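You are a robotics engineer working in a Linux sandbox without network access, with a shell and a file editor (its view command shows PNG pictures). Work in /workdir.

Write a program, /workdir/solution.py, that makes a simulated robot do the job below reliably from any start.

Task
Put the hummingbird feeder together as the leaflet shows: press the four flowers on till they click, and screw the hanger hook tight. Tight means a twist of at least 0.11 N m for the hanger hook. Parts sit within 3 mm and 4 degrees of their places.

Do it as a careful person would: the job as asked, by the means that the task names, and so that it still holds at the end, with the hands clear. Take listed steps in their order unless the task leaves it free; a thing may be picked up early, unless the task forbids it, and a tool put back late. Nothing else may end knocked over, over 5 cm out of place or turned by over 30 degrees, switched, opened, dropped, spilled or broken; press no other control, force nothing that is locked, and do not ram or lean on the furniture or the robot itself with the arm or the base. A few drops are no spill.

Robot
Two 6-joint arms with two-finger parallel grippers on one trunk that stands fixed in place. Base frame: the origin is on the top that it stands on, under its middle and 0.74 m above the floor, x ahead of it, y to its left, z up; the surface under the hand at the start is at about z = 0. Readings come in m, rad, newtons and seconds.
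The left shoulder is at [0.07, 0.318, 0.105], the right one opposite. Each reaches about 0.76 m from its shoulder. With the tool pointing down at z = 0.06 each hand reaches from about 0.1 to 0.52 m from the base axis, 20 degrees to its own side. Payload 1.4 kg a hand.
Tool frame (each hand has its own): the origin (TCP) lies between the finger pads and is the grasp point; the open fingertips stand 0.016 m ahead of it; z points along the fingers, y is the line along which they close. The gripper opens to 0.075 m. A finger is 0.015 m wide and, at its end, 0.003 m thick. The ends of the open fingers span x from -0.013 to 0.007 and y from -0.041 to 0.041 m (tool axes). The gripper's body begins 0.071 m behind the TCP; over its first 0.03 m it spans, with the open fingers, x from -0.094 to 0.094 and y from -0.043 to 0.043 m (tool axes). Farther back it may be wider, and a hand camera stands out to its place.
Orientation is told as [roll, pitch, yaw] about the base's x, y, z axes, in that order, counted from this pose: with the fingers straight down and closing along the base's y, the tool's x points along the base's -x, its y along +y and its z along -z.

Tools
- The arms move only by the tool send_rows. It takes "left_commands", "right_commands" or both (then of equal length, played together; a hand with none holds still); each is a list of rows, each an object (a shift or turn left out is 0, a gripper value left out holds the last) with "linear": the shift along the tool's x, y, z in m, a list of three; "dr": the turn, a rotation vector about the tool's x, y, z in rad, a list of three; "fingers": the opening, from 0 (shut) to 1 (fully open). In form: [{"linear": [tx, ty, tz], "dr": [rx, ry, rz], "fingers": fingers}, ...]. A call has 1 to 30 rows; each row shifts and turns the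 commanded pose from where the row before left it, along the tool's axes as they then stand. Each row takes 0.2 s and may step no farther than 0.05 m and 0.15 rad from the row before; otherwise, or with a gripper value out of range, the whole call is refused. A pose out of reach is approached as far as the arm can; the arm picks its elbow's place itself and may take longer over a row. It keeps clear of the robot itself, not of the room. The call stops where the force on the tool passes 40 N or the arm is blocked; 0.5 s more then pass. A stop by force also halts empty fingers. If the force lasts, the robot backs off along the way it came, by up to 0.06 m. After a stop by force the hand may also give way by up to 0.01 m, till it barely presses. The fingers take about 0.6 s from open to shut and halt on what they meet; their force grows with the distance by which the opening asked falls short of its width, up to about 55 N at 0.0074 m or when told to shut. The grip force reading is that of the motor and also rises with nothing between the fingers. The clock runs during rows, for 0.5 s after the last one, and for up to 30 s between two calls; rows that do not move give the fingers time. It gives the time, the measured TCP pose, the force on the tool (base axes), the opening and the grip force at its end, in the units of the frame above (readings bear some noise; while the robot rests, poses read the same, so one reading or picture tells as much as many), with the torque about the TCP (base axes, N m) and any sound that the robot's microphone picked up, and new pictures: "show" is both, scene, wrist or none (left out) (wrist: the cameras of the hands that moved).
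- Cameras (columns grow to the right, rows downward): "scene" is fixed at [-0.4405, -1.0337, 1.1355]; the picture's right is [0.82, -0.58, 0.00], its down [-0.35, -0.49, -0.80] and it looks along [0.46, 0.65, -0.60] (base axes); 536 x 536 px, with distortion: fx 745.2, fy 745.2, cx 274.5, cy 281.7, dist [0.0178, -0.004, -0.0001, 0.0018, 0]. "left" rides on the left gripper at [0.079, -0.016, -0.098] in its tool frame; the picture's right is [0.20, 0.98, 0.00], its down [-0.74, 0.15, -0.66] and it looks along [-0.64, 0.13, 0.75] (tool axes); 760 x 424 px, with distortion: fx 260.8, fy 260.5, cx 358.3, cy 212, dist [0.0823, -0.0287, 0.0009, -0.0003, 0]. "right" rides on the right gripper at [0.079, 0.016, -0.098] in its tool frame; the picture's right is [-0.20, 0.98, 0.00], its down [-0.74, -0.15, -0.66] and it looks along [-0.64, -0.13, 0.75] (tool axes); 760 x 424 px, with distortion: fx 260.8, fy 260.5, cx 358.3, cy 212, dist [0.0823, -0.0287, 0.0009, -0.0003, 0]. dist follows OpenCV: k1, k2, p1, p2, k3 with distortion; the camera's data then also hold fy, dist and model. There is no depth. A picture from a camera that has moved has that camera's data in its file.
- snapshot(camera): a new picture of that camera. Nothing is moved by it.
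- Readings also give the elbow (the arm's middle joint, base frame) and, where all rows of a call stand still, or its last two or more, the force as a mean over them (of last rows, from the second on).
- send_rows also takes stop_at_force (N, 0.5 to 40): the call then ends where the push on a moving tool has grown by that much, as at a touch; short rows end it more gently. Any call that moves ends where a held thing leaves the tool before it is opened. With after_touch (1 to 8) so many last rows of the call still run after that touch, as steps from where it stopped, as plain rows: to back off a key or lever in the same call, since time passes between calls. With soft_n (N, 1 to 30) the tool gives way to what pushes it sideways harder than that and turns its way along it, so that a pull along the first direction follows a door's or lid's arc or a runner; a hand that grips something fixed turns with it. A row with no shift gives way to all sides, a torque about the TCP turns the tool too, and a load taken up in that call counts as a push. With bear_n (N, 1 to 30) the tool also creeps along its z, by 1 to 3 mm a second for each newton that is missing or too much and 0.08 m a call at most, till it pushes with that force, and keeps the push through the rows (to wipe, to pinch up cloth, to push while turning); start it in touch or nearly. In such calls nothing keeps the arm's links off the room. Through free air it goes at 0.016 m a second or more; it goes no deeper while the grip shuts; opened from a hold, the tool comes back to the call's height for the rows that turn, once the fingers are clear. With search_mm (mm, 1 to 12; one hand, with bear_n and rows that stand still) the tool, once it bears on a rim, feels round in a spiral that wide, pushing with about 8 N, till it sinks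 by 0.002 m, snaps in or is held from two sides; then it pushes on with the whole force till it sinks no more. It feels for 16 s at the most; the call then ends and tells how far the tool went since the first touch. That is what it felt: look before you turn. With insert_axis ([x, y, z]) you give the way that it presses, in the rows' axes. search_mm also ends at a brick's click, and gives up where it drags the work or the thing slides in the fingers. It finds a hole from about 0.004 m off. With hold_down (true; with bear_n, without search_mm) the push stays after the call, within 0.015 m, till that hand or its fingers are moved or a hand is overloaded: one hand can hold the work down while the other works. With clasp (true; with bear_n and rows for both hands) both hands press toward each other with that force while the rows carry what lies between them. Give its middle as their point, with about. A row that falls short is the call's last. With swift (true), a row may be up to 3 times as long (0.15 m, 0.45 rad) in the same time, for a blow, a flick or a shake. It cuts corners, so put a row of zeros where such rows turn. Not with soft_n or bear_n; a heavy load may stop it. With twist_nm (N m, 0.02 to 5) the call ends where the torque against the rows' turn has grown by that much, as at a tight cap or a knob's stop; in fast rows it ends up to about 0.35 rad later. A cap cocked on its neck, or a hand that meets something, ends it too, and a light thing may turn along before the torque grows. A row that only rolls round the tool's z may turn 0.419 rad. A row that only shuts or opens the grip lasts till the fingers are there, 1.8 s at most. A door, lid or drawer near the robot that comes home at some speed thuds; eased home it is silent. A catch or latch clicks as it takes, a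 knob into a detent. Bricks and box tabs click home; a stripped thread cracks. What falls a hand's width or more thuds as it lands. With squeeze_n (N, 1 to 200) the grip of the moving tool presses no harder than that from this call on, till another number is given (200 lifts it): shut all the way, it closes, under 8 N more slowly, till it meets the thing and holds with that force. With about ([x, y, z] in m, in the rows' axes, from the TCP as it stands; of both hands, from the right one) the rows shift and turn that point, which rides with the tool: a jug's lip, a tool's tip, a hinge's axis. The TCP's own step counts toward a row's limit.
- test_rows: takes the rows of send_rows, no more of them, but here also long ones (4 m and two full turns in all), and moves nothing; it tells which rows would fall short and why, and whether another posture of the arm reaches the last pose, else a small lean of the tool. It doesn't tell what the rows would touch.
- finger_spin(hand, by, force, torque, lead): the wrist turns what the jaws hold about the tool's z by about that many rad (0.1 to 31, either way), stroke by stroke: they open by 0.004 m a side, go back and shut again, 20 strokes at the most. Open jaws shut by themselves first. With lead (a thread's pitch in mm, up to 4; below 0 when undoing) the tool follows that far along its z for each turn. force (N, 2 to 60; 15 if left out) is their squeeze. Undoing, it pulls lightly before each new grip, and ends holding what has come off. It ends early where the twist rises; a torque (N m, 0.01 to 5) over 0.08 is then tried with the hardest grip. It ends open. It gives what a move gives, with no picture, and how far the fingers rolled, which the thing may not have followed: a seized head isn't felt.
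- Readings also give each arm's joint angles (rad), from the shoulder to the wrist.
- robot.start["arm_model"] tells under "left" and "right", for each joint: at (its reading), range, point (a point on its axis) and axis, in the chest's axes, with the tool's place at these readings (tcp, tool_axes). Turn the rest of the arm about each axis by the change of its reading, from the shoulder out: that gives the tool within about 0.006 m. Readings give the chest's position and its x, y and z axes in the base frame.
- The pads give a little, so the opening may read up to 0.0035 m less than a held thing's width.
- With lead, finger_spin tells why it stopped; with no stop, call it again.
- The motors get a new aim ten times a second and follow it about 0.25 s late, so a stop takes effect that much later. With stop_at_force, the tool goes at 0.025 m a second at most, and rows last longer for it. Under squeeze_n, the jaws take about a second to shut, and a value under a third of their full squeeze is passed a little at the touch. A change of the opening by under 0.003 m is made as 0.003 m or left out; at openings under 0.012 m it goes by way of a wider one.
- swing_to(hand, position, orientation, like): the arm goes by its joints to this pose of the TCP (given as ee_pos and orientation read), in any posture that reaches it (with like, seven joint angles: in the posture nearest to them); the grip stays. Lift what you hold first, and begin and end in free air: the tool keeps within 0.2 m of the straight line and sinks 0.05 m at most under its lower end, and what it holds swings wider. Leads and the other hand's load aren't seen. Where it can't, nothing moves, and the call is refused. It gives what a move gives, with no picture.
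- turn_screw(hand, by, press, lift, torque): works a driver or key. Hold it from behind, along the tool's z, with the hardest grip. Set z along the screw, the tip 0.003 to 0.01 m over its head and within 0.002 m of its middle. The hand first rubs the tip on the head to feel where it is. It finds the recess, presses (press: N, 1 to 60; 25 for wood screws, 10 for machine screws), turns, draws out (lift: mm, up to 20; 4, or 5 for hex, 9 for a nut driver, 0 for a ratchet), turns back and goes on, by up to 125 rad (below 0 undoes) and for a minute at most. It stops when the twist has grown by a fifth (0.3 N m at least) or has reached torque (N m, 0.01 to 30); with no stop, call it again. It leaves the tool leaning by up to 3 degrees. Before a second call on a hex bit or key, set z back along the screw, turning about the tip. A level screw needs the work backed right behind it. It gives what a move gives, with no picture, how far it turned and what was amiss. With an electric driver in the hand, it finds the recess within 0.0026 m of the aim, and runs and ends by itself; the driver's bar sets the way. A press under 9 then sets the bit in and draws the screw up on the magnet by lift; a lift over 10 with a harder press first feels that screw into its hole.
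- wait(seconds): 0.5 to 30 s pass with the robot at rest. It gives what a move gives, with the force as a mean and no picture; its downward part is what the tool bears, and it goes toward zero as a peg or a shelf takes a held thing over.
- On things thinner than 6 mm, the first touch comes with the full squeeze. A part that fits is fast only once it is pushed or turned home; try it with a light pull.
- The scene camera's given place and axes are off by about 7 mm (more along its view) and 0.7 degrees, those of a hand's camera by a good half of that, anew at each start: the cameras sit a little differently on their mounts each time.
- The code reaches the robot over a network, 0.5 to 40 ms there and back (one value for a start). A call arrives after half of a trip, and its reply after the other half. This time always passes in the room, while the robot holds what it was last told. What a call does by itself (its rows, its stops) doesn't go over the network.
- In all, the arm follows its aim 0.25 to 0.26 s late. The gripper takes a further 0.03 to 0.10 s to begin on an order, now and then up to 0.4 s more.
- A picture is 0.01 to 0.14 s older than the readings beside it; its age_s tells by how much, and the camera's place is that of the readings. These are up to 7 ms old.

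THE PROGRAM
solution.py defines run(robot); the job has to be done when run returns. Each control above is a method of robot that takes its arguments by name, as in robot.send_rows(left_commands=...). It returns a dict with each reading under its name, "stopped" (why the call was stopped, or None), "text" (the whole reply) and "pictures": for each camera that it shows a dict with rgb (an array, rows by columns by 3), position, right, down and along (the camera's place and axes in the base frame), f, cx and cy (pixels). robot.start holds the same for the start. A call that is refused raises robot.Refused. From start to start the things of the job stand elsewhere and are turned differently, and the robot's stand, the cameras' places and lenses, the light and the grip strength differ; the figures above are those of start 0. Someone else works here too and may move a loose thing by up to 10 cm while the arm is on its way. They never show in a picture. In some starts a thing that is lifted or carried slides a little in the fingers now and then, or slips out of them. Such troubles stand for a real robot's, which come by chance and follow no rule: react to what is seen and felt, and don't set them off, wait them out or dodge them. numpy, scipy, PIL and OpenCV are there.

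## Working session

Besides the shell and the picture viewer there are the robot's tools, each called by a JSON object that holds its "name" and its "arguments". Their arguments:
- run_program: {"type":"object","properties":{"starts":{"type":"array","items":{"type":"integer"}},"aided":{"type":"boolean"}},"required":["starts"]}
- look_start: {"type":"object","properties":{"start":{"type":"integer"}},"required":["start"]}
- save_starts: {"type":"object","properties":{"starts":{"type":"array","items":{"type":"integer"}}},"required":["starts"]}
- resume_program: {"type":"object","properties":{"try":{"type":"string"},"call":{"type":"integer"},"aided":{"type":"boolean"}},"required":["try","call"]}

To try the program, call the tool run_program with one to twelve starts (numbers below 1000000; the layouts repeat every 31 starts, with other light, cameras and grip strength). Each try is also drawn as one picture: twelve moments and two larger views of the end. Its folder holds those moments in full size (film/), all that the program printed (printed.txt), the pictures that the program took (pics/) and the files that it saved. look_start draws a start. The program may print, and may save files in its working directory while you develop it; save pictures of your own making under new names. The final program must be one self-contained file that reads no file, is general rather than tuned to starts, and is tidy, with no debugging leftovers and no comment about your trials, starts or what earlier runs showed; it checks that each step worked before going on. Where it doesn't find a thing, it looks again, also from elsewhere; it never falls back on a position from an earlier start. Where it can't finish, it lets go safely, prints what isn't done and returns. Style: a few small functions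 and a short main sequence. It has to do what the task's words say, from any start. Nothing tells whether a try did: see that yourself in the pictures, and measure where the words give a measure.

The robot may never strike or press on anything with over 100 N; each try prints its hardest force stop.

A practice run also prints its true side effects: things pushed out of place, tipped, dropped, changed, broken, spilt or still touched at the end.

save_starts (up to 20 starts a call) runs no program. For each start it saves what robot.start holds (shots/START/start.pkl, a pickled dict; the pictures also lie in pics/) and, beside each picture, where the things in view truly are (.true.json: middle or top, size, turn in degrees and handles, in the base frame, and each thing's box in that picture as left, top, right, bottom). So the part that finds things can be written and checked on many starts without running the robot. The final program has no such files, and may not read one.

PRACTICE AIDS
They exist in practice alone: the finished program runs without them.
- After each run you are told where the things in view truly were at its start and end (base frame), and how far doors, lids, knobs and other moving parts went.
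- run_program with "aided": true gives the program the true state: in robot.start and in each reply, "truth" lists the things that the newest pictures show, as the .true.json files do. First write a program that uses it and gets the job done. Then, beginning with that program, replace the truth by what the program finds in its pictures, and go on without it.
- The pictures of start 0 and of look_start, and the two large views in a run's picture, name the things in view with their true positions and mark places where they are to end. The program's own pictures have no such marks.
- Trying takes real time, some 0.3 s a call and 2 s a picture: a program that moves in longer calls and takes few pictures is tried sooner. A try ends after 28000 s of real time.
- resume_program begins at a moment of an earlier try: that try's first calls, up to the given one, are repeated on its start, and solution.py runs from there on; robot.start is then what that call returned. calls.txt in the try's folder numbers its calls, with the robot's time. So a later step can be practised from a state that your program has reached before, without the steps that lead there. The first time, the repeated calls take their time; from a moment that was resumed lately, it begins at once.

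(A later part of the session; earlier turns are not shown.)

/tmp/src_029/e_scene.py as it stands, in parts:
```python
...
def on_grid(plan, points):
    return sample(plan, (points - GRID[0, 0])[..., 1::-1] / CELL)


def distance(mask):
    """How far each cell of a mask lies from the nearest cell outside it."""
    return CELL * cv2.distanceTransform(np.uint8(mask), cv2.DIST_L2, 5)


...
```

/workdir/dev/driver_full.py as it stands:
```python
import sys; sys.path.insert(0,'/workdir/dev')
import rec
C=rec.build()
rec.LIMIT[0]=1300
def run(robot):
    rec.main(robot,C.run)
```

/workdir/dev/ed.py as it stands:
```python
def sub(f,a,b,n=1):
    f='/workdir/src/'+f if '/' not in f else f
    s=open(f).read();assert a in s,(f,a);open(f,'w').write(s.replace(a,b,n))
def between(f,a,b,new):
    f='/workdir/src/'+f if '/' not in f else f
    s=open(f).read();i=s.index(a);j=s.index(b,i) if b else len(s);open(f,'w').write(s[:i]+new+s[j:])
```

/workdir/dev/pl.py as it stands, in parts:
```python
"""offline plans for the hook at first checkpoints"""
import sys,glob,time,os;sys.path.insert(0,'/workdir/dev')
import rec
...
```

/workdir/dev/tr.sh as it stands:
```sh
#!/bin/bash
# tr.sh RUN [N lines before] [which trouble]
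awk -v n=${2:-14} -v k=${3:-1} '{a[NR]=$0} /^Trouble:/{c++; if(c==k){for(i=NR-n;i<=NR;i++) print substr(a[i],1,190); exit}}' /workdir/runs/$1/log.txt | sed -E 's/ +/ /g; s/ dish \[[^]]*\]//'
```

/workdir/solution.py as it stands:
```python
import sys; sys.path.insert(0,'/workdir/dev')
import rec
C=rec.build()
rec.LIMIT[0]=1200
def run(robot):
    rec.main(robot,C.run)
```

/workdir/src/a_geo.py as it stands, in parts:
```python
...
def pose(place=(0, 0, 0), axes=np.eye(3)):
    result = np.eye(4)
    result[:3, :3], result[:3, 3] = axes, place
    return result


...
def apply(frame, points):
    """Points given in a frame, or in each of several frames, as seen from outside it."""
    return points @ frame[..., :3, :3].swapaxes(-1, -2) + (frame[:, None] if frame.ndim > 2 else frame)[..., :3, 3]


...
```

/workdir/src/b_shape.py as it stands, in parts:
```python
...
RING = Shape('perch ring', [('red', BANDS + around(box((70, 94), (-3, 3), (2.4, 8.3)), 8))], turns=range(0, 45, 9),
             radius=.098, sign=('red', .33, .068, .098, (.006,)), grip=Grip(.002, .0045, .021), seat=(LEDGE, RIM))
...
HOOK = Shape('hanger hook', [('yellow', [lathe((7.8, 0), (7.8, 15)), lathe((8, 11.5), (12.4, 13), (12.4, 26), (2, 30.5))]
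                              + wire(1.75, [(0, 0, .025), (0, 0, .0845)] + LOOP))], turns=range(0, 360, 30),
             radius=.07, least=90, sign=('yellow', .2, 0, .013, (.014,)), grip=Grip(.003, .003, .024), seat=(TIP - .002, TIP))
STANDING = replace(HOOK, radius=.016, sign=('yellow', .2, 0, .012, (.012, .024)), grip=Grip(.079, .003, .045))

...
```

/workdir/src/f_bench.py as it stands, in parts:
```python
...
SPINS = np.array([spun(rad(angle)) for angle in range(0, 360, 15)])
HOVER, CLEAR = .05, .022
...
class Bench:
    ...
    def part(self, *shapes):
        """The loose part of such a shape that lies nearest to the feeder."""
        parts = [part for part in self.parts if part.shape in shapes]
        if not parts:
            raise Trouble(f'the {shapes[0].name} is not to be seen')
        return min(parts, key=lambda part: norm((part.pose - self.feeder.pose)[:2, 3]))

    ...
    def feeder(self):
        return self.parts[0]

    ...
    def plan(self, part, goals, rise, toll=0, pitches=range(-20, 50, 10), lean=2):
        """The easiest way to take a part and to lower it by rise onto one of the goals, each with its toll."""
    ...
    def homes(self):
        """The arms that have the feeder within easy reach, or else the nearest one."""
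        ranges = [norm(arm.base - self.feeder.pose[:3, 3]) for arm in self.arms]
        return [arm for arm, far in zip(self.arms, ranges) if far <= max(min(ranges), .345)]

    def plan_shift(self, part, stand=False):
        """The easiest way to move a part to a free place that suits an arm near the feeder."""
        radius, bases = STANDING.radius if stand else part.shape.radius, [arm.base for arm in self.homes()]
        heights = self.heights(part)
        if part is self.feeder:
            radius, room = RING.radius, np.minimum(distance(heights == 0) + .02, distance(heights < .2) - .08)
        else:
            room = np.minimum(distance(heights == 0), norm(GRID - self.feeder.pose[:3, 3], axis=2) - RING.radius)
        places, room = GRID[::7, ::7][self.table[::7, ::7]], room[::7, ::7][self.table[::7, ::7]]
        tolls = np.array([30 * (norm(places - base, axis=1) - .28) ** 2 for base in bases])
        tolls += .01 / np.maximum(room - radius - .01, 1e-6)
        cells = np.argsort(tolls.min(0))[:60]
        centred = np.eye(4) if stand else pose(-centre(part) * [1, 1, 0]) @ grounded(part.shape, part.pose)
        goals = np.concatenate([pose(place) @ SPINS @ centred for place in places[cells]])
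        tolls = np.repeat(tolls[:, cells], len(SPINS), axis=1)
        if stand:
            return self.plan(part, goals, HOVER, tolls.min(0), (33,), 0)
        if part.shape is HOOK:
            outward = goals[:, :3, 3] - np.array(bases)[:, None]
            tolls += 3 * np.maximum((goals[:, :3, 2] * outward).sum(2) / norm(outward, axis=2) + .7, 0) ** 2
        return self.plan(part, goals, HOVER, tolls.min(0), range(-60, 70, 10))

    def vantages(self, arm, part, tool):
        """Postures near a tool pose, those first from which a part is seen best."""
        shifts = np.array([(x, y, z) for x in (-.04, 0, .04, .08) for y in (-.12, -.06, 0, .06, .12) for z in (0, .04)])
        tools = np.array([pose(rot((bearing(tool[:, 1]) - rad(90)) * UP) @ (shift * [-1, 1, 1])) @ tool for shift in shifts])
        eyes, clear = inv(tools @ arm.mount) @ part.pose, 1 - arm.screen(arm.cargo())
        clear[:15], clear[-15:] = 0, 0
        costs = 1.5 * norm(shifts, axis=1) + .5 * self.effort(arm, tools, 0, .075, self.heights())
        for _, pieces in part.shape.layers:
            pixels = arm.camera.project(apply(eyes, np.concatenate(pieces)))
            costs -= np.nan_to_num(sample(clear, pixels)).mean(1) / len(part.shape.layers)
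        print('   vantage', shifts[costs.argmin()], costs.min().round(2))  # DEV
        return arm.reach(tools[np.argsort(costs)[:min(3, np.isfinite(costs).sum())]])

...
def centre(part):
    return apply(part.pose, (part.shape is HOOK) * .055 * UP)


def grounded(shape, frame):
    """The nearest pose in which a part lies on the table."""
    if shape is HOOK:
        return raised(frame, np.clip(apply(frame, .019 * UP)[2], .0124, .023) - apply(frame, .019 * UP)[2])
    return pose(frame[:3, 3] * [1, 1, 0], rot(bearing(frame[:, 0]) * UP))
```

```bash
cd /workdir && cat > /tmp/e2.py <<'E'
import sys;sys.path.insert(0,'/workdir/dev')
from ed import sub,between
sub('b_shape.py',"radius=.07, least","radius=.016, least")
sub('b_shape.py',"replace(HOOK, radius=.016, ","replace(HOOK, ")
between('f_bench.py','    def plan_shift','    def vantages','''    def room(self, part):
        """The toll for putting a part on each cell of the table, by how little room it has there."""
        heights = self.heights(part)
        room = distance(heights == 0) - part.shape.radius
        if part is self.feeder:
            room = np.minimum(distance(heights == 0) + .02, distance(heights < .2) - .08) - RING.radius
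        for other in self.parts:
            if other is not part and (other is self.feeder or other.shape is RING):
                room = np.minimum(room, norm(GRID - other.pose[:3, 3], axis=2) - RING.radius - part.shape.radius)
        return np.float32(.01 / np.maximum(room - .01, 1e-6))

    def plan_shift(self, part, stand=False):
        """The easiest way to move a part to a free place that suits an arm near the feeder."""
        bases, room = np.array([arm.base for arm in self.homes()]), self.room(part)
        places = GRID[::7, ::7][self.table[::7, ::7]]
        tolls = 30 * (norm(places - bases[:, None], axis=2) - .28) ** 2 + on_grid(room, places[None])
        cells = np.argsort(tolls.min(0))[:60]
        centred = np.eye(4) if stand else pose(-centre(part) * [1, 1, 0]) @ grounded(part.shape, part.pose)
        goals = np.concatenate([pose(place) @ SPINS @ centred for place in places[cells]])
        tolls = np.repeat(tolls[:, cells], len(SPINS), axis=1)
        if stand:
            return self.plan(part, goals, HOVER, tolls.min(0), (33,), 0)
        if part.shape is HOOK:
            outward = goals[:, :3, 3] - bases[:, None]
            tolls += 3 * np.maximum((goals[:, :3, 2] * outward).sum(2) / norm(outward, axis=2) + .7, 0) ** 2
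            tolls += on_grid(room, apply(goals, np.outer((.015, .1), UP))).max(1)
        return self.plan(part, goals, HOVER, tolls.min(0), range(-40, 60, 10))

''')
E
python /tmp/e2.py; python dev/pl.py '029_*' '026_*' '024_start0' 2>&1 | tail -32
```

```text
029_start13 r0.24 shift l c0.68 p0 g24 s75 z11 skew0 el2.02 (3.7s) | stand none (1.1s)
029_start14 r0.31 shift l c0.51 p0 g24 s60 z11 skew0 el2.04 (2.6s) | stand l c1.84 p33 g55 s57 z14 skew-44 el2.12 (1.1s)
029_start15 r0.27 shift l c1.63 p-20 g45 s19 z16 skew0 el1.90 (2.7s) | stand l c4.28 p33 g55 s58 z14 skew44 el2.06 (1.3s)
029_start16 r0.52 shift l c1.05 p20 g24 s74 z13 skew0 el1.11 (1.2s) | stand l c0.42 p33 g24 s74 z14 skew0 el1.52 (0.8s)
029_start18 r0.30 shift l c0.64 p10 g24 s60 z12 skew0 el2.00 (2.0s) | stand l c4.41 p33 g55 s58 z14 skew44 el2.07 (1.5s)
029_start19 r0.34 shift l c1.39 p10 g24 s59 z12 skew0 el1.83 (2.2s) | stand none (1.1s)
029_start20 r0.29 shift l c1.93 p-20 g24 s74 z13 skew0 el2.32 (5.5s) | stand l c4.96 p33 g55 s57 z14 skew-44 el2.06 (1.3s)
029_start21 r0.50 shift l c1.13 p20 g24 s44 z13 skew0 el1.07 (1.5s) | stand l c103.53 p33 g24 s74 z14 skew0 el1.24 (2.0s)
029_start23 r0.60 shift l c6.73 p40 g24 s60 z15 skew0 el0.94 (1.5s) | stand l c11.29 p33 g24 s74 z14 skew0 el0.75 (0.5s)
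029_start25 r0.34 shift l c1.26 p-10 g24 s75 z14 skew0 el1.96 (2.6s) | stand l c7.35 p33 g55 s58 z16 skew-44 el1.92 (1.3s)
029_start26 r0.32 shift l c3.17 p-20 g24 s60 z13 skew0 el1.89 (7.5s) | stand l c3.12 p33 g24 s60 z14 skew0 el1.89 (1.1s)
029_start27 r0.26 shift l c2.55 p-10 g45 s19 z14 skew-0 el2.24 (4.5s) | stand l c4.15 p33 g55 s58 z14 skew44 el2.27 (1.2s)
026_start1 r0.17 shift l c0.84 p0 g24 s45 z11 skew0 el2.37 (2.3s) | stand l c0.66 p33 g24 s60 z14 skew0 el2.63 (0.9s)
026_start10 r0.46 shift l c0.98 p10 g24 s45 z12 skew0 el1.12 (0.8s) | stand l c2.69 p33 g55 s58 z14 skew-22 el1.62 (0.9s)
026_start11 r0.48 shift l c1.94 p20 g24 s75 z13 skew0 el1.11 (1.9s) | stand none (1.0s)
026_start17 r0.23 shift r c0.60 p0 g24 s75 z11 skew0 el2.29 (2.7s) | stand l c0.52 p33 g24 s60 z14 skew0 el1.63 (1.1s)
026_start2 r0.22 shift l c1.73 p-20 g45 s19 z15 skew0 el2.10 (3.5s) | stand l c1.48 p33 g24 s45 z14 skew0 el2.34 (0.5s)
026_start3 r0.52 shift l c2.11 p20 g24 s74 z13 skew0 el0.72 (1.6s) | stand none (1.0s)
026_start4 r0.18 shift l c1.16 p0 g24 s60 z11 skew0 el2.34 (4.4s) | stand l c2.19 p33 g55 s57 z14 skew-44 el2.51 (1.8s)
026_start5 r0.45 shift l c0.81 p10 g24 s75 z12 skew0 el1.27 (1.2s) | stand l c0.63 p33 g24 s60 z14 skew0 el1.51 (0.3s)
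026_start6 r0.38 shift l c1.46 p20 g24 s60 z13 skew0 el1.84 (1.0s) | stand l c0.85 p33 g24 s60 z14 skew0 el2.07 (0.3s)
026_start7 r0.41 shift l c3.03 p20 g24 s75 z13 skew0 el1.59 (3.1s) | stand none (1.0s)
026_start8 r0.33 shift l c1.14 p0 g24 s75 z11 skew0 el1.89 (1.3s) | stand l c2.95 p33 g24 s45 z14 skew0 el1.75 (1.3s)
/workdir/runs/026_start9 no hook
024_start0 r0.39 shift l c2.64 p-10 g24 s75 z12 skew-0 el1.70 (2.3s) | stand l c5.76 p33 g55 s58 z14 skew-44 el1.75 (1.0s)
```

```bash
cd /workdir && cp dev/driver_full.py solution.py
```

```text
(no output)
```

{"name": "run_program", "arguments": {"starts": [46,49,51,52,54,57,58,31,33,37,38,40], "aided": true}}

```text
start 46: the program ran to its end; ended at 869 s after 552 calls; force stops 0; side effects: none; picture: runs/030_start46/film.png
truly, at the start (base frame, m): nectar dish middle [0.359, 0.138, 0.048], turned -175.0 degrees; perch ring middle [0.36, 0.405, 0.006], turned -90.0 degrees; feeder cover middle [0.448, -0.063, 0.015], turned -152.0 degrees; ant moat middle [0.163, 0.474, 0.013], turned -69.0 degrees; feeder flower middle [0.206, 0.399, 0.008], turned 108.0 degrees; feeder flower middle [0.29, -0.117, 0.008], turned 54.0 degrees; feeder flower middle [0.24, 0.066, 0.008], turned -48.0 degrees; feeder flower middle [0.134, -0.031, 0.008], turned 125.0 degrees; hanger hook middle [0.308, 0.427, 0.019], turned 158.0 degrees; feeder leaflet middle [0.592, 0.329, 0.133], turned -86.0 degrees; hook block middle [0.395, 0.565, 0.01], turned -90.0 degrees
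truly, at the end (base frame, m): nectar dish middle [0.347, 0.14, 0.048], turned 175.0 degrees; perch ring middle [0.346, 0.14, 0.024], turned -140.0 degrees; feeder cover middle [0.346, 0.14, 0.05], turned 146.0 degrees; ant moat middle [0.347, 0.14, 0.077], turned 147.0 degrees; feeder flower middle [0.356, 0.093, 0.054], turned -55.0 degrees; feeder flower middle [0.299, 0.131, 0.054], turned 115.0 degrees; feeder flower middle [0.337, 0.188, 0.054], turned 26.0 degrees; feeder flower middle [0.393, 0.15, 0.054], turned -161.0 degrees; hanger hook middle [0.347, 0.14, 0.149], turned -60.0 degrees; hook block middle [0.395, 0.565, 0.01], turned -90.0 degrees; feeder leaflet middle [0.592, 0.329, 0.133], turned -86.0 degrees
p0@60 p1@116 p2@156 p3@192 p4@229 p5@271 p6@311 p7@350 p8@433 | The feeder is put together.

start 49: the program ran to its end; ended at 925 s after 600 calls; force stops 0; side effects: none; picture: runs/030_start49/film.png
truly, at the start (base frame, m): nectar dish middle [0.354, -0.218, 0.048], turned -112.0 degrees; perch ring middle [0.332, 0.046, 0.006], turned -92.0 degrees; feeder cover middle [0.427, -0.427, 0.015], turned 177.0 degrees; ant moat middle [0.101, 0.088, 0.013], turned 142.0 degrees; feeder flower middle [0.093, -0.053, 0.008], turned 40.0 degrees; feeder flower middle [0.468, -0.086, 0.008], turned 172.0 degrees; feeder flower middle [0.237, -0.39, 0.008], turned -45.0 degrees; feeder flower middle [0.307, -0.357, 0.008], turned -128.0 degrees; hanger hook middle [0.364, 0.249, 0.011], turned 140.0 degrees; yellow plant label middle [0.441, 0.4, 0.03], turned -90.0 degrees; purple pot middle [0.352, 0.412, 0.037], turned -90.0 degrees; hook block middle [0.296, 0.236, 0.01], turned -75.0 degrees; pink plant label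 middle [0.439, 0.44, 0.03], turned -90.0 degrees; blue pot middle [0.265, 0.412, 0.037], turned -90.0 degrees; label stand middle [0.44, 0.46, 0.011], turned -90.0 degrees; purple plant label middle [0.439, 0.48, 0.03], turned -90.0 degrees
truly, at the end (base frame, m): nectar dish middle [0.321, -0.196, 0.048], turned -177.0 degrees; perch ring middle [0.321, -0.195, 0.024], turned -170.0 degrees; feeder cover middle [0.321, -0.195, 0.05], turned 130.0 degrees; ant moat middle [0.321, -0.195, 0.077], turned -15.0 degrees; feeder flower middle [0.368, -0.2, 0.054], turned 43.0 degrees; feeder flower middle [0.273, -0.191, 0.054], turned 141.0 degrees; feeder flower middle [0.325, -0.148, 0.054], turned -60.0 degrees; feeder flower middle [0.316, -0.243, 0.054], turned -132.0 degrees; hanger hook middle [0.321, -0.196, 0.149], turned 89.0 degrees; blue pot middle [0.265, 0.412, 0.037], turned -90.0 degrees; purple pot middle [0.352, 0.412, 0.037], turned -90.0 degrees; pink pot middle [0.265, 0.5, 0.037], turned -90.0 degrees; hook block middle [0.296, 0.236, 0.01], turned -75.0 degrees; yellow pot middle [0.352, 0.5, 0.037], turned -90.0 degrees; yellow plant label middle [0.441, 0.4, 0.03], turned -90.0 degrees; pink plant label middle [0.439, 0.44, 0.03], turned -90.0 degrees
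p0@64 p1@97 p2@133 p3@171 p4@209 p5@246 p6@280 p7@317 p8@442 | The feeder is put together.

start 51: the program ran to its end; ended at 958 s after 600 calls; force stops 0; side effects: none; picture: runs/030_start51/film.png
truly, at the start (base frame, m): nectar dish middle [0.289, 0.101, 0.048], turned -95.0 degrees; perch ring middle [0.253, 0.305, 0.006], turned -89.0 degrees; feeder cover middle [0.427, -0.152, 0.015], turned -157.0 degrees; ant moat middle [0.22, 0.474, 0.013], turned -45.0 degrees; feeder flower middle [0.267, -0.168, 0.008], turned 113.0 degrees; feeder flower middle [0.062, 0.111, 0.008], turned 108.0 degrees; feeder flower middle [0.229, -0.083, 0.008], turned -74.0 degrees; feeder flower middle [0.08, -0.021, 0.008], turned -160.0 degrees; hanger hook middle [0.355, 0.295, 0.014], turned 39.0 degrees; feeder leaflet middle [0.562, 0.216, 0.133], turned -88.0 degrees; hook block middle [0.345, 0.515, 0.01], turned -90.0 degrees; yellow plant label middle [0.391, 0.7, 0.03], turned -90.0 degrees
truly, at the end (base frame, m): nectar dish middle [0.285, 0.13, 0.048], turned -136.0 degrees; perch ring middle [0.285, 0.13, 0.024], turned 124.0 degrees; feeder cover middle [0.285, 0.13, 0.05], turned -146.0 degrees; ant moat middle [0.285, 0.13, 0.077], turned 136.0 degrees; feeder flower middle [0.332, 0.121, 0.054], turned 139.0 degrees; feeder flower middle [0.238, 0.14, 0.054], turned 94.0 degrees; feeder flower middle [0.294, 0.177, 0.054], turned -126.0 degrees; feeder flower middle [0.275, 0.084, 0.054], turned 90.0 degrees; hanger hook middle [0.285, 0.13, 0.149], turned -117.0 degrees; hook block middle [0.345, 0.515, 0.01], turned -90.0 degrees; feeder leaflet middle [0.562, 0.216, 0.133], turned -88.0 degrees; blue pot middle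 [0.215, 0.712, 0.037], turned -90.0 degrees; purple pot middle [0.302, 0.712, 0.037], turned -90.0 degrees
p0@63 p1@124 p2@183 p3@224 p4@261 p5@299 p6@339 p7@374 p8@469 | The feeder is put together.

start 52: the program ran to its end; ended at 358 s after 218 calls; force stops 0; side effects: hf flower0 is still touched; picture: runs/030_start52/film.png
truly, at the start (base frame, m): nectar dish middle [0.36, -0.266, 0.048], turned 82.0 degrees; perch ring middle [0.383, -0.049, 0.006], turned -86.0 degrees; feeder cover middle [0.271, -0.495, 0.015], turned 74.0 degrees; ant moat middle [0.143, 0.011, 0.013], turned 80.0 degrees; feeder flower middle [0.235, -0.299, 0.008], turned -72.0 degrees; feeder flower middle [0.208, -0.229, 0.008], turned -45.0 degrees; feeder flower middle [0.456, -0.409, 0.008], turned 154.0 degrees; feeder flower middle [0.396, -0.527, 0.008], turned -7.0 degrees; hanger hook middle [0.499, 0.06, 0.009], turned 108.0 degrees; yellow plant label middle [0.441, 0.3, 0.03], turned -90.0 degrees; purple pot middle [0.352, 0.312, 0.037], turned -90.0 degrees; pink plant label middle [0.439, 0.34, 0.03], turned -90.0 degrees; purple plant label middle [0.439, 0.38, 0.03], turned -90.0 degrees; label stand middle [0.44, 0.36, 0.011], turned -90.0 degrees; yellow pot middle [0.352, 0.4, 0.037], turned -90.0 degrees; blue plant label middle [0.439, 0.42, 0.03], turned -90.0 degrees
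truly, at the end (base frame, m): nectar dish middle [0.361, -0.267, 0.048], turned 82.0 degrees; perch ring middle [0.362, -0.267, 0.024], turned -108.0 degrees; feeder cover middle [0.361, -0.268, 0.05], turned 121.0 degrees; feeder flower middle [0.358, -0.273, 0.126], turned 170.0 degrees; feeder flower middle [0.208, -0.229, 0.008], turned -45.0 degrees; feeder flower middle [0.456, -0.409, 0.008], turned 154.0 degrees; feeder flower middle [0.396, -0.527, 0.008], turned -7.0 degrees; hanger hook middle [0.499, 0.06, 0.009], turned 108.0 degrees; blue pot middle [0.265, 0.312, 0.037], turned -90.0 degrees; pink pot middle [0.265, 0.4, 0.037], turned -90.0 degrees; feeder leaflet middle [0.614, -0.19, 0.133], turned -90.0 degrees; purple pot middle [0.352, 0.312, 0.037], turned -90.0 degrees; yellow pot middle [0.352, 0.4, 0.037], turned -90.0 degrees; pink plant label middle [0.439, 0.34, 0.03], turned -90.0 degrees; purple plant label middle [0.439, 0.38, 0.03], turned -90.0 degrees; yellow plant label middle [0.441, 0.3, 0.03], turned -90.0 degrees
p0@125 p1@161 p2@198 | IndexError: index 922 is out of bounds for axis 0 with size 922

start 54: the program ran to its end; ended at 1006 s after 636 calls; force stops 0; side effects: hf block was pushed out of place; picture: runs/030_start54/film.png
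truly, at the start (base frame, m): nectar dish middle [0.379, 0.207, 0.048], turned -97.0 degrees; perch ring middle [0.379, 0.422, 0.006], turned -1.0 degrees; feeder cover middle [0.396, 0.018, 0.015], turned 101.0 degrees; ant moat middle [0.208, 0.353, 0.013], turned 117.0 degrees; feeder flower middle [0.272, -0.041, 0.008], turned -176.0 degrees; feeder flower middle [0.204, -0.066, 0.008], turned 112.0 degrees; feeder flower middle [0.231, 0.133, 0.008], turned 147.0 degrees; feeder flower middle [0.095, 0.04, 0.008], turned -66.0 degrees; hanger hook middle [0.564, 0.593, 0.009], turned -29.0 degrees; feeder leaflet middle [0.624, 0.298, 0.133], turned -89.0 degrees; hook block middle [0.513, 0.595, 0.01], turned -54.0 degrees
truly, at the end (base frame, m): nectar dish middle [0.368, 0.211, 0.048], turned -101.0 degrees; perch ring middle [0.368, 0.211, 0.024], turned -18.0 degrees; feeder cover middle [0.368, 0.211, 0.05], turned 146.0 degrees; ant moat middle [0.368, 0.211, 0.077], turned 37.0 degrees; feeder flower middle [0.358, 0.259, 0.054], turned 173.0 degrees; feeder flower middle [0.415, 0.221, 0.054], turned 165.0 degrees; feeder flower middle [0.32, 0.202, 0.054], turned -154.0 degrees; feeder flower middle [0.377, 0.164, 0.054], turned -58.0 degrees; hanger hook middle [0.368, 0.211, 0.149], turned -37.0 degrees; feeder leaflet middle [0.624, 0.298, 0.133], turned -89.0 degrees
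truly, parts that move: side window handle turns from 0 (shut) to 90 (open) degrees: 0 at the start, 0 to 0 on the way, 0 at the end
p0@131 p1@165 p2@205 p3@247 p4@284 p5@328 p6@375 p7@413 p8@517 | The feeder is put together.

start 57: the program ran to its end; ended at 955 s after 605 calls; force stops 0; side effects: none; picture: runs/030_start57/film.png
truly, at the start (base frame, m): nectar dish middle [0.309, 0.216, 0.048], turned -90.0 degrees; perch ring middle [0.226, 0.443, 0.006], turned 94.0 degrees; feeder cover middle [0.343, 0.035, 0.015], turned -82.0 degrees; ant moat middle [0.17, 0.597, 0.013], turned 7.0 degrees; feeder flower middle [0.171, 0.132, 0.008], turned 94.0 degrees; feeder flower middle [0.304, -0.154, 0.008], turned -116.0 degrees; feeder flower middle [0.16, 0.033, 0.008], turned 120.0 degrees; feeder flower middle [0.443, -0.088, 0.008], turned -133.0 degrees; hanger hook middle [0.298, 0.523, 0.011], turned 46.0 degrees; feeder leaflet middle [0.621, 0.305, 0.133], turned -91.0 degrees; hook block middle [0.395, 0.615, 0.01], turned -90.0 degrees
truly, at the end (base frame, m): nectar dish middle [0.28, 0.234, 0.048], turned -129.0 degrees; perch ring middle [0.28, 0.234, 0.024], turned -9.0 degrees; feeder cover middle [0.279, 0.234, 0.05], turned -84.0 degrees; ant moat middle [0.28, 0.234, 0.077], turned -149.0 degrees; feeder flower middle [0.25, 0.197, 0.054], turned 24.0 degrees; feeder flower middle [0.309, 0.272, 0.054], turned 165.0 degrees; feeder flower middle [0.317, 0.204, 0.054], turned 157.0 degrees; feeder flower middle [0.242, 0.264, 0.054], turned -45.0 degrees; hanger hook middle [0.28, 0.234, 0.149], turned -105.0 degrees; hook block middle [0.395, 0.615, 0.01], turned -90.0 degrees; feeder leaflet middle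 [0.621, 0.305, 0.133], turned -91.0 degrees
p0@68 p1@128 p2@164 p3@200 p4@250 p5@331 p6@370 p7@406 p8@475 | The feeder is put together.

start 58: the program ran to its end; ended at 1068 s after 676 calls; force stops 0; side effects: none; picture: runs/030_start58/film.png
truly, at the start (base frame, m): nectar dish middle [0.317, 0.13, 0.048], turned 165.0 degrees; perch ring middle [0.233, 0.353, 0.006], turned -96.0 degrees; feeder cover middle [0.331, -0.151, 0.015], turned 80.0 degrees; ant moat middle [0.31, 0.615, 0.013], turned 161.0 degrees; feeder flower middle [0.164, 0.134, 0.008], turned 122.0 degrees; feeder flower middle [0.461, 0.001, 0.008], turned 63.0 degrees; feeder flower middle [0.219, -0.004, 0.008], turned -29.0 degrees; feeder flower middle [0.137, -0.014, 0.008], turned 67.0 degrees; hanger hook middle [0.316, 0.393, 0.015], turned -180.0 degrees; feeder leaflet middle [0.603, 0.189, 0.133], turned -92.0 degrees; hook block middle [0.395, 0.515, 0.01], turned -90.0 degrees; yellow plant label middle [0.441, 0.7, 0.03], turned -90.0 degrees; purple pot middle [0.352, 0.712, 0.037], turned -90.0 degrees; blue pot middle [0.265, 0.712, 0.037], turned -90.0 degrees
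truly, at the end (base frame, m): nectar dish middle [0.298, 0.143, 0.048], turned 132.0 degrees; perch ring middle [0.299, 0.143, 0.024], turned 133.0 degrees; feeder cover middle [0.299, 0.143, 0.05], turned 106.0 degrees; ant moat middle [0.299, 0.144, 0.077], turned 37.0 degrees; feeder flower middle [0.257, 0.167, 0.054], turned 146.0 degrees; feeder flower middle [0.341, 0.12, 0.054], turned 32.0 degrees; feeder flower middle [0.323, 0.185, 0.054], turned -86.0 degrees; feeder flower middle [0.276, 0.102, 0.054], turned 27.0 degrees; hanger hook middle [0.298, 0.143, 0.149], turned -88.0 degrees; hook block middle [0.395, 0.515, 0.01], turned -90.0 degrees; blue pot middle [0.265, 0.712, 0.037], turned -90.0 degrees; feeder leaflet middle [0.603, 0.189, 0.133], turned -92.0 degrees
p0@66 <the left arm was stopped: stopped in row 5 (left hand): the h> trouble@105 p0@171 p1@207 p2@247 p3@281 p4@318 p5@358 p6@396 p7@432 p8@547 | The feeder is put together.

start 31: the program ran to its end; ended at 911 s after 565 calls; force stops 0; side effects: none; picture: runs/030_start31/film.png
truly, at the start (base frame, m): nectar dish middle [0.377, 0.218, 0.048], turned 145.0 degrees; perch ring middle [0.338, 0.47, 0.006], turned -88.0 degrees; feeder cover middle [0.48, -0.08, 0.015], turned 178.0 degrees; ant moat middle [0.181, 0.349, 0.013], turned 2.0 degrees; feeder flower middle [0.213, 0.255, 0.008], turned -163.0 degrees; feeder flower middle [0.177, 0.188, 0.008], turned -66.0 degrees; feeder flower middle [0.193, -0.134, 0.008], turned -8.0 degrees; feeder flower middle [0.368, 0.082, 0.008], turned -72.0 degrees; hanger hook middle [0.359, 0.55, 0.019], turned 76.0 degrees; blue pot middle [0.265, 0.812, 0.037], turned -90.0 degrees; hook block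 middle [0.395, 0.615, 0.01], turned -90.0 degrees; purple pot middle [0.352, 0.812, 0.037], turned -90.0 degrees; pink pot middle [0.265, 0.9, 0.037], turned -90.0 degrees; yellow plant label middle [0.441, 0.8, 0.03], turned -90.0 degrees; yellow pot middle [0.352, 0.9, 0.037], turned -90.0 degrees; pink plant label middle [0.439, 0.84, 0.03], turned -90.0 degrees
truly, at the end (base frame, m): nectar dish middle [0.361, 0.222, 0.048], turned 120.0 degrees; perch ring middle [0.361, 0.222, 0.024], turned -161.0 degrees; feeder cover middle [0.36, 0.222, 0.05], turned -158.0 degrees; ant moat middle [0.361, 0.223, 0.077], turned 71.0 degrees; feeder flower middle [0.379, 0.266, 0.054], turned -59.0 degrees; feeder flower middle [0.404, 0.204, 0.054], turned -4.0 degrees; feeder flower middle [0.341, 0.178, 0.054], turned -38.0 degrees; feeder flower middle [0.316, 0.241, 0.054], turned -6.0 degrees; hanger hook middle [0.361, 0.222, 0.149], turned -72.0 degrees; hook block middle [0.395, 0.615, 0.01], turned -90.0 degrees; feeder leaflet middle [0.61, 0.303, 0.133], turned -90.0 degrees
p0@66 p1@134 p2@174 p3@208 p4@245 p5@289 p6@326 p7@362 p8@439 | The feeder is put together.

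start 33: the program ran to its end; ended at 1476 s after 931 calls; force stops 0; side effects: none; picture: runs/030_start33/film.png
truly, at the start (base frame, m): nectar dish middle [0.168, 0.067, 0.048], turned -114.0 degrees; perch ring middle [0.303, 0.4, 0.006], turned -87.0 degrees; feeder cover middle [0.475, -0.063, 0.015], turned 7.0 degrees; ant moat middle [0.367, 0.64, 0.013], turned 11.0 degrees; feeder flower middle [0.398, -0.181, 0.008], turned -32.0 degrees; feeder flower middle [0.145, 0.227, 0.008], turned 84.0 degrees; feeder flower middle [0.3, -0.037, 0.008], turned 26.0 degrees; feeder flower middle [0.192, -0.124, 0.008], turned -75.0 degrees; hanger hook middle [0.282, 0.329, 0.014], turned -167.0 degrees; feeder leaflet middle [0.581, 0.257, 0.133], turned -93.0 degrees; hook block middle [0.395, 0.565, 0.01], turned -90.0 degrees
truly, at the end (base frame, m): perch ring middle [0.234, 0.06, 0.024], turned -172.0 degrees; feeder cover middle [0.234, 0.06, 0.05], turned 43.0 degrees; ant moat middle [0.234, 0.059, 0.077], turned -133.0 degrees; feeder flower middle [0.282, 0.058, 0.054], turned -29.0 degrees; feeder flower middle [0.235, 0.108, 0.054], turned 73.0 degrees; feeder flower middle [0.232, 0.012, 0.054], turned -17.0 degrees; feeder flower middle [0.186, 0.062, 0.054], turned 30.0 degrees; hanger hook middle [0.233, 0.059, 0.149], turned -93.0 degrees; hook block middle [0.395, 0.565, 0.01], turned -90.0 degrees; feeder leaflet middle [0.581, 0.257, 0.133], turned -93.0 degrees
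p0@66 p1@201 p2@242 p3@278 p4@317 <the left arm was stopped: out of reach.> trouble@327 p4@398 <the left arm was stopped: out of reach.> trouble@406 p4@475 <there is no way to take the feeder flower.> trouble@483 p4@551 p5@619 p6@658 p7@697 p8@807 | The feeder is put together.

start 37: the program ran to its end; ended at 1168 s after 750 calls; force stops 0; side effects: none; picture: runs/030_start37/film.png
truly, at the start (base frame, m): nectar dish middle [0.359, 0.12, 0.048], turned 87.0 degrees; perch ring middle [0.328, 0.388, 0.006], turned -7.0 degrees; feeder cover middle [0.403, -0.125, 0.015], turned 90.0 degrees; feeder flower middle [0.196, -0.016, 0.008], turned -102.0 degrees; feeder flower middle [0.188, 0.203, 0.008], turned -127.0 degrees; feeder flower middle [0.282, -0.045, 0.008], turned 137.0 degrees; feeder flower middle [0.189, -0.077, 0.008], turned 75.0 degrees; hanger hook middle [0.388, 0.483, 0.016], turned -27.0 degrees; feeder leaflet middle [0.572, 0.263, 0.133], turned -88.0 degrees; hook block middle [0.398, 0.557, 0.01], turned -113.0 degrees
truly, at the end (base frame, m): nectar dish middle [0.318, 0.191, 0.048], turned 54.0 degrees; perch ring middle [0.317, 0.192, 0.024], turned -77.0 degrees; feeder cover middle [0.317, 0.192, 0.05], turned 117.0 degrees; ant moat middle [0.318, 0.191, 0.077], turned -17.0 degrees; feeder flower middle [0.332, 0.237, 0.054], turned -127.0 degrees; feeder flower middle [0.271, 0.206, 0.054], turned -159.0 degrees; feeder flower middle [0.362, 0.177, 0.054], turned 173.0 degrees; feeder flower middle [0.302, 0.146, 0.054], turned 57.0 degrees; hanger hook middle [0.318, 0.191, 0.149], turned 13.0 degrees; hook block middle [0.4, 0.564, 0.01], turned -110.0 degrees; feeder leaflet middle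 [0.572, 0.263, 0.133], turned -88.0 degrees
p0@69 <the left arm was stopped: stopped in row 6 (left hand): the h> trouble@86 p0@154 p1@237 <the left arm was stopped: stopped in row 5 (left hand): the h> trouble@250 p1@327 p2@370 p3@408 p4@456 p5@493 p6@534 p7@568 p8@645 | The feeder is put together.

start 38: the program ran to its end; ended at 908 s after 559 calls; force stops 0; side effects: none; picture: runs/030_start38/film.png
truly, at the start (base frame, m): nectar dish middle [0.255, 0.057, 0.048], turned -99.0 degrees; perch ring middle [0.388, 0.263, 0.006], turned -85.0 degrees; feeder cover middle [0.378, -0.264, 0.015], turned 100.0 degrees; ant moat middle [0.062, 0.098, 0.013], turned 92.0 degrees; feeder flower middle [0.458, 0.09, 0.008], turned -45.0 degrees; feeder flower middle [0.405, -0.122, 0.008], turned 19.0 degrees; feeder flower middle [0.395, -0.053, 0.008], turned 138.0 degrees; feeder flower middle [0.107, -0.051, 0.008], turned -104.0 degrees; hanger hook middle [0.469, 0.21, 0.014], turned 48.0 degrees; hook block middle [0.395, 0.415, 0.01], turned -90.0 degrees; feeder leaflet middle [0.609, 0.191, 0.133], turned -90.0 degrees; yellow plant label middle [0.441, 0.6, 0.03], turned -90.0 degrees; purple pot middle [0.352, 0.612, 0.037], turned -90.0 degrees; pink plant label middle [0.439, 0.64, 0.03], turned -90.0 degrees; label stand middle [0.44, 0.66, 0.011], turned -90.0 degrees; purple plant label middle [0.439, 0.68, 0.03], turned -90.0 degrees
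truly, at the end (base frame, m): nectar dish middle [0.247, 0.073, 0.048], turned -113.0 degrees; perch ring middle [0.248, 0.073, 0.024], turned -133.0 degrees; feeder cover middle [0.247, 0.074, 0.05], turned 177.0 degrees; ant moat middle [0.248, 0.073, 0.077], turned -104.0 degrees; feeder flower middle [0.279, 0.038, 0.054], turned -97.0 degrees; feeder flower middle [0.283, 0.106, 0.054], turned 64.0 degrees; feeder flower middle [0.211, 0.042, 0.054], turned 135.0 degrees; feeder flower middle [0.215, 0.11, 0.054], turned 175.0 degrees; hanger hook middle [0.247, 0.073, 0.149], turned 78.0 degrees; hook block middle [0.395, 0.415, 0.01], turned -90.0 degrees; blue pot middle [0.265, 0.612, 0.037], turned -90.0 degrees; purple pot middle [0.352, 0.612, 0.037], turned -90.0 degrees; yellow plant label middle [0.441, 0.6, 0.03], turned -90.0 degrees; pink pot middle [0.265, 0.7, 0.037], turned -90.0 degrees; pink plant label middle [0.439, 0.64, 0.03], turned -90.0 degrees; yellow pot middle [0.352, 0.7, 0.037], turned -90.0 degrees
p0@67 p1@126 p2@167 p3@204 p4@241 p5@285 p6@322 p7@359 p8@432 | The feeder is put together.

start 40: the program ran to its end; ended at 406 s after 311 calls; force stops 0; side effects: hf flower3 is still touched; picture: runs/030_start40/film.png
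truly, at the start (base frame, m): nectar dish middle [0.322, 0.09, 0.048], turned 110.0 degrees; perch ring middle [0.459, 0.283, 0.006], turned -137.0 degrees; feeder cover middle [0.187, -0.051, 0.015], turned -142.0 degrees; ant moat middle [0.584, 0.521, 0.013], turned -107.0 degrees; feeder flower middle [0.241, 0.206, 0.008], turned 113.0 degrees; feeder flower middle [0.191, 0.273, 0.008], turned -156.0 degrees; feeder flower middle [0.143, 0.13, 0.008], turned -169.0 degrees; feeder flower middle [-0.014, 0.12, 0.008], turned 54.0 degrees; hanger hook middle [0.502, 0.468, 0.009], turned -121.0 degrees; hook block middle [0.643, 0.368, 0.01], turned -135.0 degrees; feeder leaflet middle [0.588, 0.019, 0.133], turned -135.0 degrees; blue pot middle [0.691, 0.599, 0.037], turned -135.0 degrees; purple pot middle [0.752, 0.537, 0.037], turned -135.0 degrees
truly, at the end (base frame, m): nectar dish middle [0.322, 0.09, 0.048], turned 110.0 degrees; perch ring middle [0.323, 0.089, 0.024], turned -168.0 degrees; feeder cover middle [0.323, 0.09, 0.05], turned -149.0 degrees; ant moat middle [0.584, 0.521, 0.013], turned -107.0 degrees; feeder flower middle [0.276, 0.101, 0.054], turned 151.0 degrees; feeder flower middle [0.312, 0.043, 0.054], turned -138.0 degrees; feeder flower middle [0.335, 0.136, 0.054], turned 164.0 degrees; feeder flower middle [-0.002, 0.088, 0.212], turned 52.0 degrees; hanger hook middle [0.502, 0.468, 0.009], turned -121.0 degrees
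truly, parts that move: side window handle turns from 0 (shut) to 90 (open) degrees: 0 at the start, 0 to 0 on the way, 0 at the end
p0@65 p1@101 p2@140 p3@176 p4@214 p5@253 <the right arm was stopped: out of reach.> trouble@278 <it found no way there; nothing moved.> trouble@279 <it found no way there; nothing moved.> trouble@280 <it found no way there; nothing moved.> trouble@281 <it found no way there; nothing moved.> trouble@283 <it found no way there; nothing moved.> trouble@284 <it found no way there; nothing moved.> trouble@285 <it found no way there; nothing moved.> trouble@286 <it found no way there; nothing moved.> trouble@288 <it found no way there; nothing moved.> trouble@289 <the right arm was stopped: out of reach.> trouble@291 <it found no way there; nothing moved.> trouble@292 <it found no way there; nothing moved.> trouble@294 <it found no way there; nothing moved.> trouble@295 <it found no way there; nothing moved.> trouble@296 <it found no way there; nothing moved.> trouble@297 | Not done: fitting the feeder flower, fitting the ant moat, fitting the hanger hook, screwing the hook tight
```

```bash
cd /workdir && tail -14 runs/030_start52/log.txt | cut -c1-160; echo ---40; dev/tr.sh 030_start40 14 1; echo ---33; dev/tr.sh 030_start33 9 1;  dev/tr.sh 030_start33 6 2; dev/tr.sh 030_start33 16 3
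```

```text
    seen = view.locate(part.shape, grounded(part.shape, part.pose), on_table(part.shape, shift, .004), turns)
  File "/tmp/core_97479.py", line 750, in locate
    fits = [self.fit(shape, frame @ spin, doubt, self.hidden, (5, 3), fit.frame @ spin) for spin in spins]
            ~~~~~~~~^^^^^^^^^^^^^^^^^^^^^^^^^^^^^^^^^^^^^^^^^^^^^^^^^^^^^^^^^^^^^^^^^^^
  File "/tmp/core_97479.py", line 350, in fit
    off, slope = self.match(shape, frame, hidden, reach)
                 ~~~~~~~~~~^^^^^^^^^^^^^^^^^^^^^^^^^^^^^
  File "/tmp/core_97479.py", line 333, in match
    points, pixels, normals, mask = self.outline(pieces, frame, hidden)
                                    ~~~~~~~~~~~~^^^^^^^^^^^^^^^^^^^^^^^
  File "/tmp/core_97479.py", line 281, in outline
    share = ((at - ends[k]) / length[k])[:, None]
                              ~~~~~~^^^
IndexError: index 922 is out of bounds for axis 0 with size 922
---40
 take feeder flower right cost 2.28 pitch 20 [ 1.7 0.69 1.27 1.16 1.21 -1.72] 0.05
 routes [0.0, 0.0, 0.0, 0.0, 0.0, 0.0]
 vantage [0. 0. 0.] -0.84
 barred [ 1.7 0.67 1.1 1.35 1.21 -1.72]
 routes [0.044, 0.094, 0.069, 0.0, 0.0, 0.0]
 spot feeder flower 0.95 0.95 [-8.5 -5.2 2.2]
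 [268 376s] down 25 e[ 0.7 2.3 -1. ] 0.2d f[ 0 11 3] w49.9 
 [269 378s] down 13 e[ 0.5 -0.4 -1.9] 0.1d f[ 0 11 1] w49.9 
 [270 379s] down 0 e[-0.2 -0.7 1.9] 0.4d f[1 1 3] w49.9 
 [271 380s] shut e[-0.2 -0.6 1.4] 0.4d f[1 0 4] w28.4 | true z 0 tilt 1
 held 1.0 [ -0.7 0.7 -0.3 -10.9 18.1 -4.9]
 vantage [0.08 0. 0. ] -0.76
 routes [0.287, 0.257, 0.19, 0.238, 0.195, 0.168]
["right hand out of reach, approached as far as the arm can: row 12 (row 12: the arm would meet the robot's body; short by 0.014 m and 0.035 rad)"]
Trouble: the right arm was stopped: out of reach.
---33
 [317 456s] done e[0. 0. 0.] 0.0d f[ 0 0 -4] w75.0 | true z 46 tilt 0 off [0 0] t0
== checkpoint p4 call 317 t 456 cpu 48 real 713
 awkward 0.0
 take feeder flower left cost 2.16 pitch -20 [ 0.12 -0.13 2.5 1.08 1.34 0.58] 0.05
 routes [0.0, 0.0, 0.0, 0.0, 0.0, 0.0]
 vantage [-0.04 0. 0. ] -0.89
 routes [0.0, 0.0, 0.0, 0.0, 0.0, 0.0]
 spot feeder flower 1.0 1.0 [-6. -0.9 -0.7]
["left hand out of reach, approached as far as the arm can: row 5 (row 5: the arm would meet the robot's body; short by 0.003 m and 0.0 rad)"]
Trouble: the left arm was stopped: out of reach.
 awkward 0.0
 take feeder flower left cost 2.66 pitch 0 [ 0.47 -0.45 2.59 1.02 1.55 0.69] 0.05
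 vantage [-0.04 -0.06 0. ] -0.86
 routes [0.0, 0.0, 0.0, 0.0, 0.0, 0.0]
 spot feeder flower 0.91 0.91 [ 0.3 -0.5 0.4]
["left hand out of reach, approached as far as the arm can: row 7 (row 7: the arm would meet the robot's body; short by 0.005 m and 0.0 rad)"]
Trouble: the left arm was stopped: out of reach.
 take feeder flower right cost 3.14 pitch 30 [ 1.39 0.81 1.08 0.76 1.25 -0.6 ] 0.05
 barred [ 1.39 0.81 1.08 0.76 1.25 -0.6 ]
 take feeder flower right cost 3.30 pitch 30 [ 1.41 0.75 1.19 0.63 1.37 -0.33] 0.05
 barred [ 1.41 0.75 1.19 0.63 1.37 -0.33]
 take feeder flower left cost 3.59 pitch -10 [ 1.04 -0.23 2.49 1.05 1.64 -0.57] 0.05
 barred [ 1.04 -0.23 2.49 1.05 1.64 -0.57]
 take feeder flower right cost 3.62 pitch 30 [ 1.37 0.9 0.9 0.95 1.16 -0.89] 0.05
 barred [ 1.37 0.9 0.9 0.95 1.16 -0.89]
 take feeder flower left cost 3.92 pitch 10 [ 0.65 -0.61 2.63 1.03 1.69 0.87] 0.05
 barred [ 0.65 -0.61 2.63 1.03 1.69 0.87]
 take feeder flower left cost 4.17 pitch 0 [ 1. -0.46 2.59 1.02 1.56 -0.87] 0.05
 barred [ 1. -0.46 2.59 1.02 1.56 -0.87]
 take feeder flower right cost 4.28 pitch 30 [1.52 0.89 0.92 0.92 2.01 0.97] 0.05
 barred [1.52 0.89 0.92 0.92 2.01 0.97]
 take feeder flower right cost 4.35 pitch 30 [ 1.43 0.73 1.24 0.57 1.51 -0.08] 0.05
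 barred [ 1.43 0.73 1.24 0.57 1.51 -0.08]
Trouble: there is no way to take the feeder flower.
```

```bash
cd /workdir && echo ---58; dev/tr.sh 030_start58 26 1; echo ---37;  dev/tr.sh 030_start37 12 1;  dev/tr.sh 030_start37 10 2; echo ---54; sed -n '/checkpoint p7/,/checkpoint p8/p' runs/030_start54/log.txt | head -32 | cut -c1-150
```

```text
---58
 take hanger hook left cost 2.55 pitch -10 [ 0.05 0.05 2.24 0.86 1.7 -1.51] 0.045
 vantage [0.04 0. 0. ] -0.87
 routes [0.0, 0.0, 0.0, 0.0, 0.0, 0.0]
 spot perch ring 0.84 0.84 [-0.4 -1.2 0.1]
 spot hanger hook 0.85 0.85 [-2.4 0.5 7.5]
 [74 141s] down 25 e[ 1.4 -0.3 2.9] 0.5d f[1 1 3] w45.0 
 [75 143s] down 13 e[ 0.5 -0.9 1.1] 0.3d f[ 0 -1 4] w45.0 
 [76 144s] down 0 e[ 0.2 -0.1 1.9] 0.4d f[ 0 -1 4] w45.0 
 [77 145s] shut e[0.2 0. 1.7] 0.4d f[ 1 -1 4] w23.9 | true z -8 tilt 98
 held 0.88 [ 1.1 0.6 -0.2 -150.9 17.8 -54.2]
 routes [0.0, 0.0, 0.0, 0.0, 0.0, 0.0]
 held 0.94 [ -0.8 0. 1. 97.9 -83.2 36.2]
 [85 158s] down 23 e[ 0.8 1.8 -0.4] 0.5d f[0 0 2] w23.9 | true z 2 tilt 107
 [86 160s] down 10 e[ 0.1 -0.2 -1. ] 0.2d f[-1 2 2] w23.9 | true z -11 tilt 106
 [87 161s] down -3 e[ 0.5 -1.4 3.6] 0.5d f[0 2 5] w23.9 | true z -13 tilt 103
 awkward 0.0
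 take perch ring left cost 0.27 pitch 0 [ 0.09 -0.03 2.3 0.87 1.53 0.38] 0.021
 vantage [ 0. -0.06 0.04] -0.84
 routes [0.0, 0.0, 0.0, 0.0, 0.0, 0.0]
 spot perch ring 0.92 0.92 [ 1.1 -1.3 -0.1]
 [97 174s] down 26 e[-0.1 -0. 0.9] 0.4d f[-1 -1 5] w20.5 
 [98 176s] down 13 e[-0.1 -0.3 1.1] 0.3d f[0 0 3] w20.5 
 [99 177s] down 0 e[ 0.6 1.6 -0.1] 0.5d f[ 1 -1 3] w20.5 
 [100 178s] shut e[ 0.6 1.5 -0.1] 0.4d f[ 1 -1 5] w4.2 | true z 0 tilt 0
 held 0.88 [-0.9 0.8 -0.4 -0.8 -3.5 14.9]
[]
Trouble: the left arm was stopped: stopped in row 5 (left hand): the held thing left the tool; the commanded pose is now the measured one.
---37
 take hanger hook left cost 1.65 pitch 10 [-0.59 0.57 1.48 0.93 1.66 0.53] 0.045
 vantage [0.04 0. 0. ] -0.9
 routes [0.0, 0.0, 0.0, 0.0, 0.0, 0.0]
 spot perch ring 0.93 0.93 [ 2.6 -0.2 0.8]
 spot hanger hook 0.89 0.89 [ 0.1 -0.2 4.1]
 [77 137s] down 26 e[ 0.1 -1.2 -0.2] 0.4d f[1 0 3] w44.9 
 [78 138s] down 13 e[ 0.5 -0.4 1.1] 0.4d f[ 0 -1 4] w44.9 
 [79 140s] down 0 e[-0.4 -0.8 1.8] 0.3d f[ 0 -1 5] w44.9 
 [80 141s] shut e[-2.2 1.1 1.8] 0.4d f[ 0 -1 5] w24.1 | true z -1 tilt 94
 held 0.81 [ 1.5 2.1 -1.5 197.9 25.2 -18.6]
 routes [0.0, 0.0, 0.0, 0.0, 0.0, 0.0]
[]
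Trouble: the left arm was stopped: stopped in row 6 (left hand): the held thing left the tool; the commanded pose is now the measured one.
 awkward 0.0
 take feeder cover left cost 1.34 pitch 30 [ 0.88 0.76 1.17 0.68 1.49 -0.09] 0.052
 vantage [0.04 0. 0. ] -0.9
 routes [0.0, 0.0, 0.005, 0.0, 0.0, 0.0]
 spot feeder cover 0.93 0.93 [ 3.9 -0.8 -1.5]
 [245 385s] down 26 e[ 0.2 1.6 -0.1] 0.7d f[0 0 3] w52.0 
 [246 386s] down 13 e[-0. -1.5 -1.6] 0.5d f[1 0 4] w52.0 
 [247 388s] down 0 e[-0.1 0.5 -0.2] 0.3d f[ 6 -8 0] w52.0 
 [248 389s] shut e[-0.2 0.5 0.3] 0.3d f[ 8 -11 1] w32.3 | true z 0 tilt 0
[]
Trouble: the left arm was stopped: stopped in row 5 (left hand): the held thing left the tool; the commanded pose is now the measured one.
---54
== checkpoint p7 call 413 t 598 cpu 83 real 918
 awkward 0.7
 take hanger hook left cost 5.37 pitch 40 [-0.54  0.89  1.06  0.57  1.41 -0.26] 0.055
   vantage [0.04 0.   0.  ] -0.87
   routes [0.0, 0.002, 0.021, 0.0, 0.0, 0.0]
   spot hanger hook 0.91 0.91 [ 2.5  1.7 -4.5]
  [421 614s] down 25 e[-2.6 -2.6  3.1] 0.7d f[4 4 3] w55.0 
  [422 615s] down 12 e[-2.7 -2.4 -5.5] 1.4d f[-1  0  3] w55.0 
  [423 616s] down 0 e[-1.4 -1.4 -4.5] 0.8d f[-2 -1  3] w55.0 
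  [424 618s] shut e[ 3.6  0.4 -1.7] 0.7d f[-5 -4  1] w2.8 | true z -10 tilt 96
   held 0.83 [ -2.2  -2.1   2.  -33.   23.2  16.8]
   routes [0.0, 0.0, 0.007, 0.0, 0.0, 0.0]
   held 0.78 [-0.5 -0.1  0.7  7.  -0.8 -1.8]
  [434 635s] down 21 e[-1.4  3.8 -1.9] 1.0d f[0 2 3] w2.8 | true z 24 tilt 93
  [435 637s] down 9 e[-0.3  0.6 -1.8] 1.1d f[1 2 3] w2.8 | true z 12 tilt 93
  [436 639s] down -3 e[-1.3 -0.  -1.2] 0.9d f[0 2 3] w2.8 | true z 0 tilt 93
 take hanger hook left cost 0.26 pitch 33 [ 1.06 -0.15  2.45  0.35  1.42 -0.29] 0.024
   vantage [0. 0. 0.] -0.98
   routes [0.0, 0.0, 0.0, 0.0, 0.0, 0.0]
   spot hanger hook 0.69 0.69 [-1.7  4.5 -8.4]
  [446 654s] down 28 e[-0.7 -2.   2.4] 0.6d f[-1  0  5] w24.0 
  [447 656s] down 14 e[-0.4 -1.5  1.2] 0.5d f[-2 -1  4] w24.0 
  [448 658s] down 0 e[-1.2  0.2  0.7] 0.4d f[-2 -1  4] w24.0 
  [449 658s] shut e[-1.   0.   0.7] 0.6d f[-1  0  4] w2.8 | true z -11 tilt 97
   held 0.8 [ -1.4  -0.5   0.3  59.4  18.1 -28.8]
   routes [0.0, 0.0, 0.047, 0.0, 0.0, 0.0]
   held 0.93 [ -0.2  -0.    0.1 -15.3  -1.8   8. ]
  [459 676s] down 29 e[-3.5  0.1 -4.5] 1.1d f[ 0 -2  3] w2.8 | true z 25 tilt 0
  [460 678s] down 13 e[ 1.   1.  -2.1] 0.9d f[-1 -1  3] w2.8 | true z 12 tilt 0
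  [461 680s] down -3 e[ 0.4 -0.2  1.8] 0.5d f[0 2 4] w2.8 | true z 0 tilt 1
 take hanger hook left cost 0.72 pitch 20 [ 1.22 -0.06  2.    0.97  1.74  0.44] 0.045
   vantage [0. 0. 0.] -0.97
```

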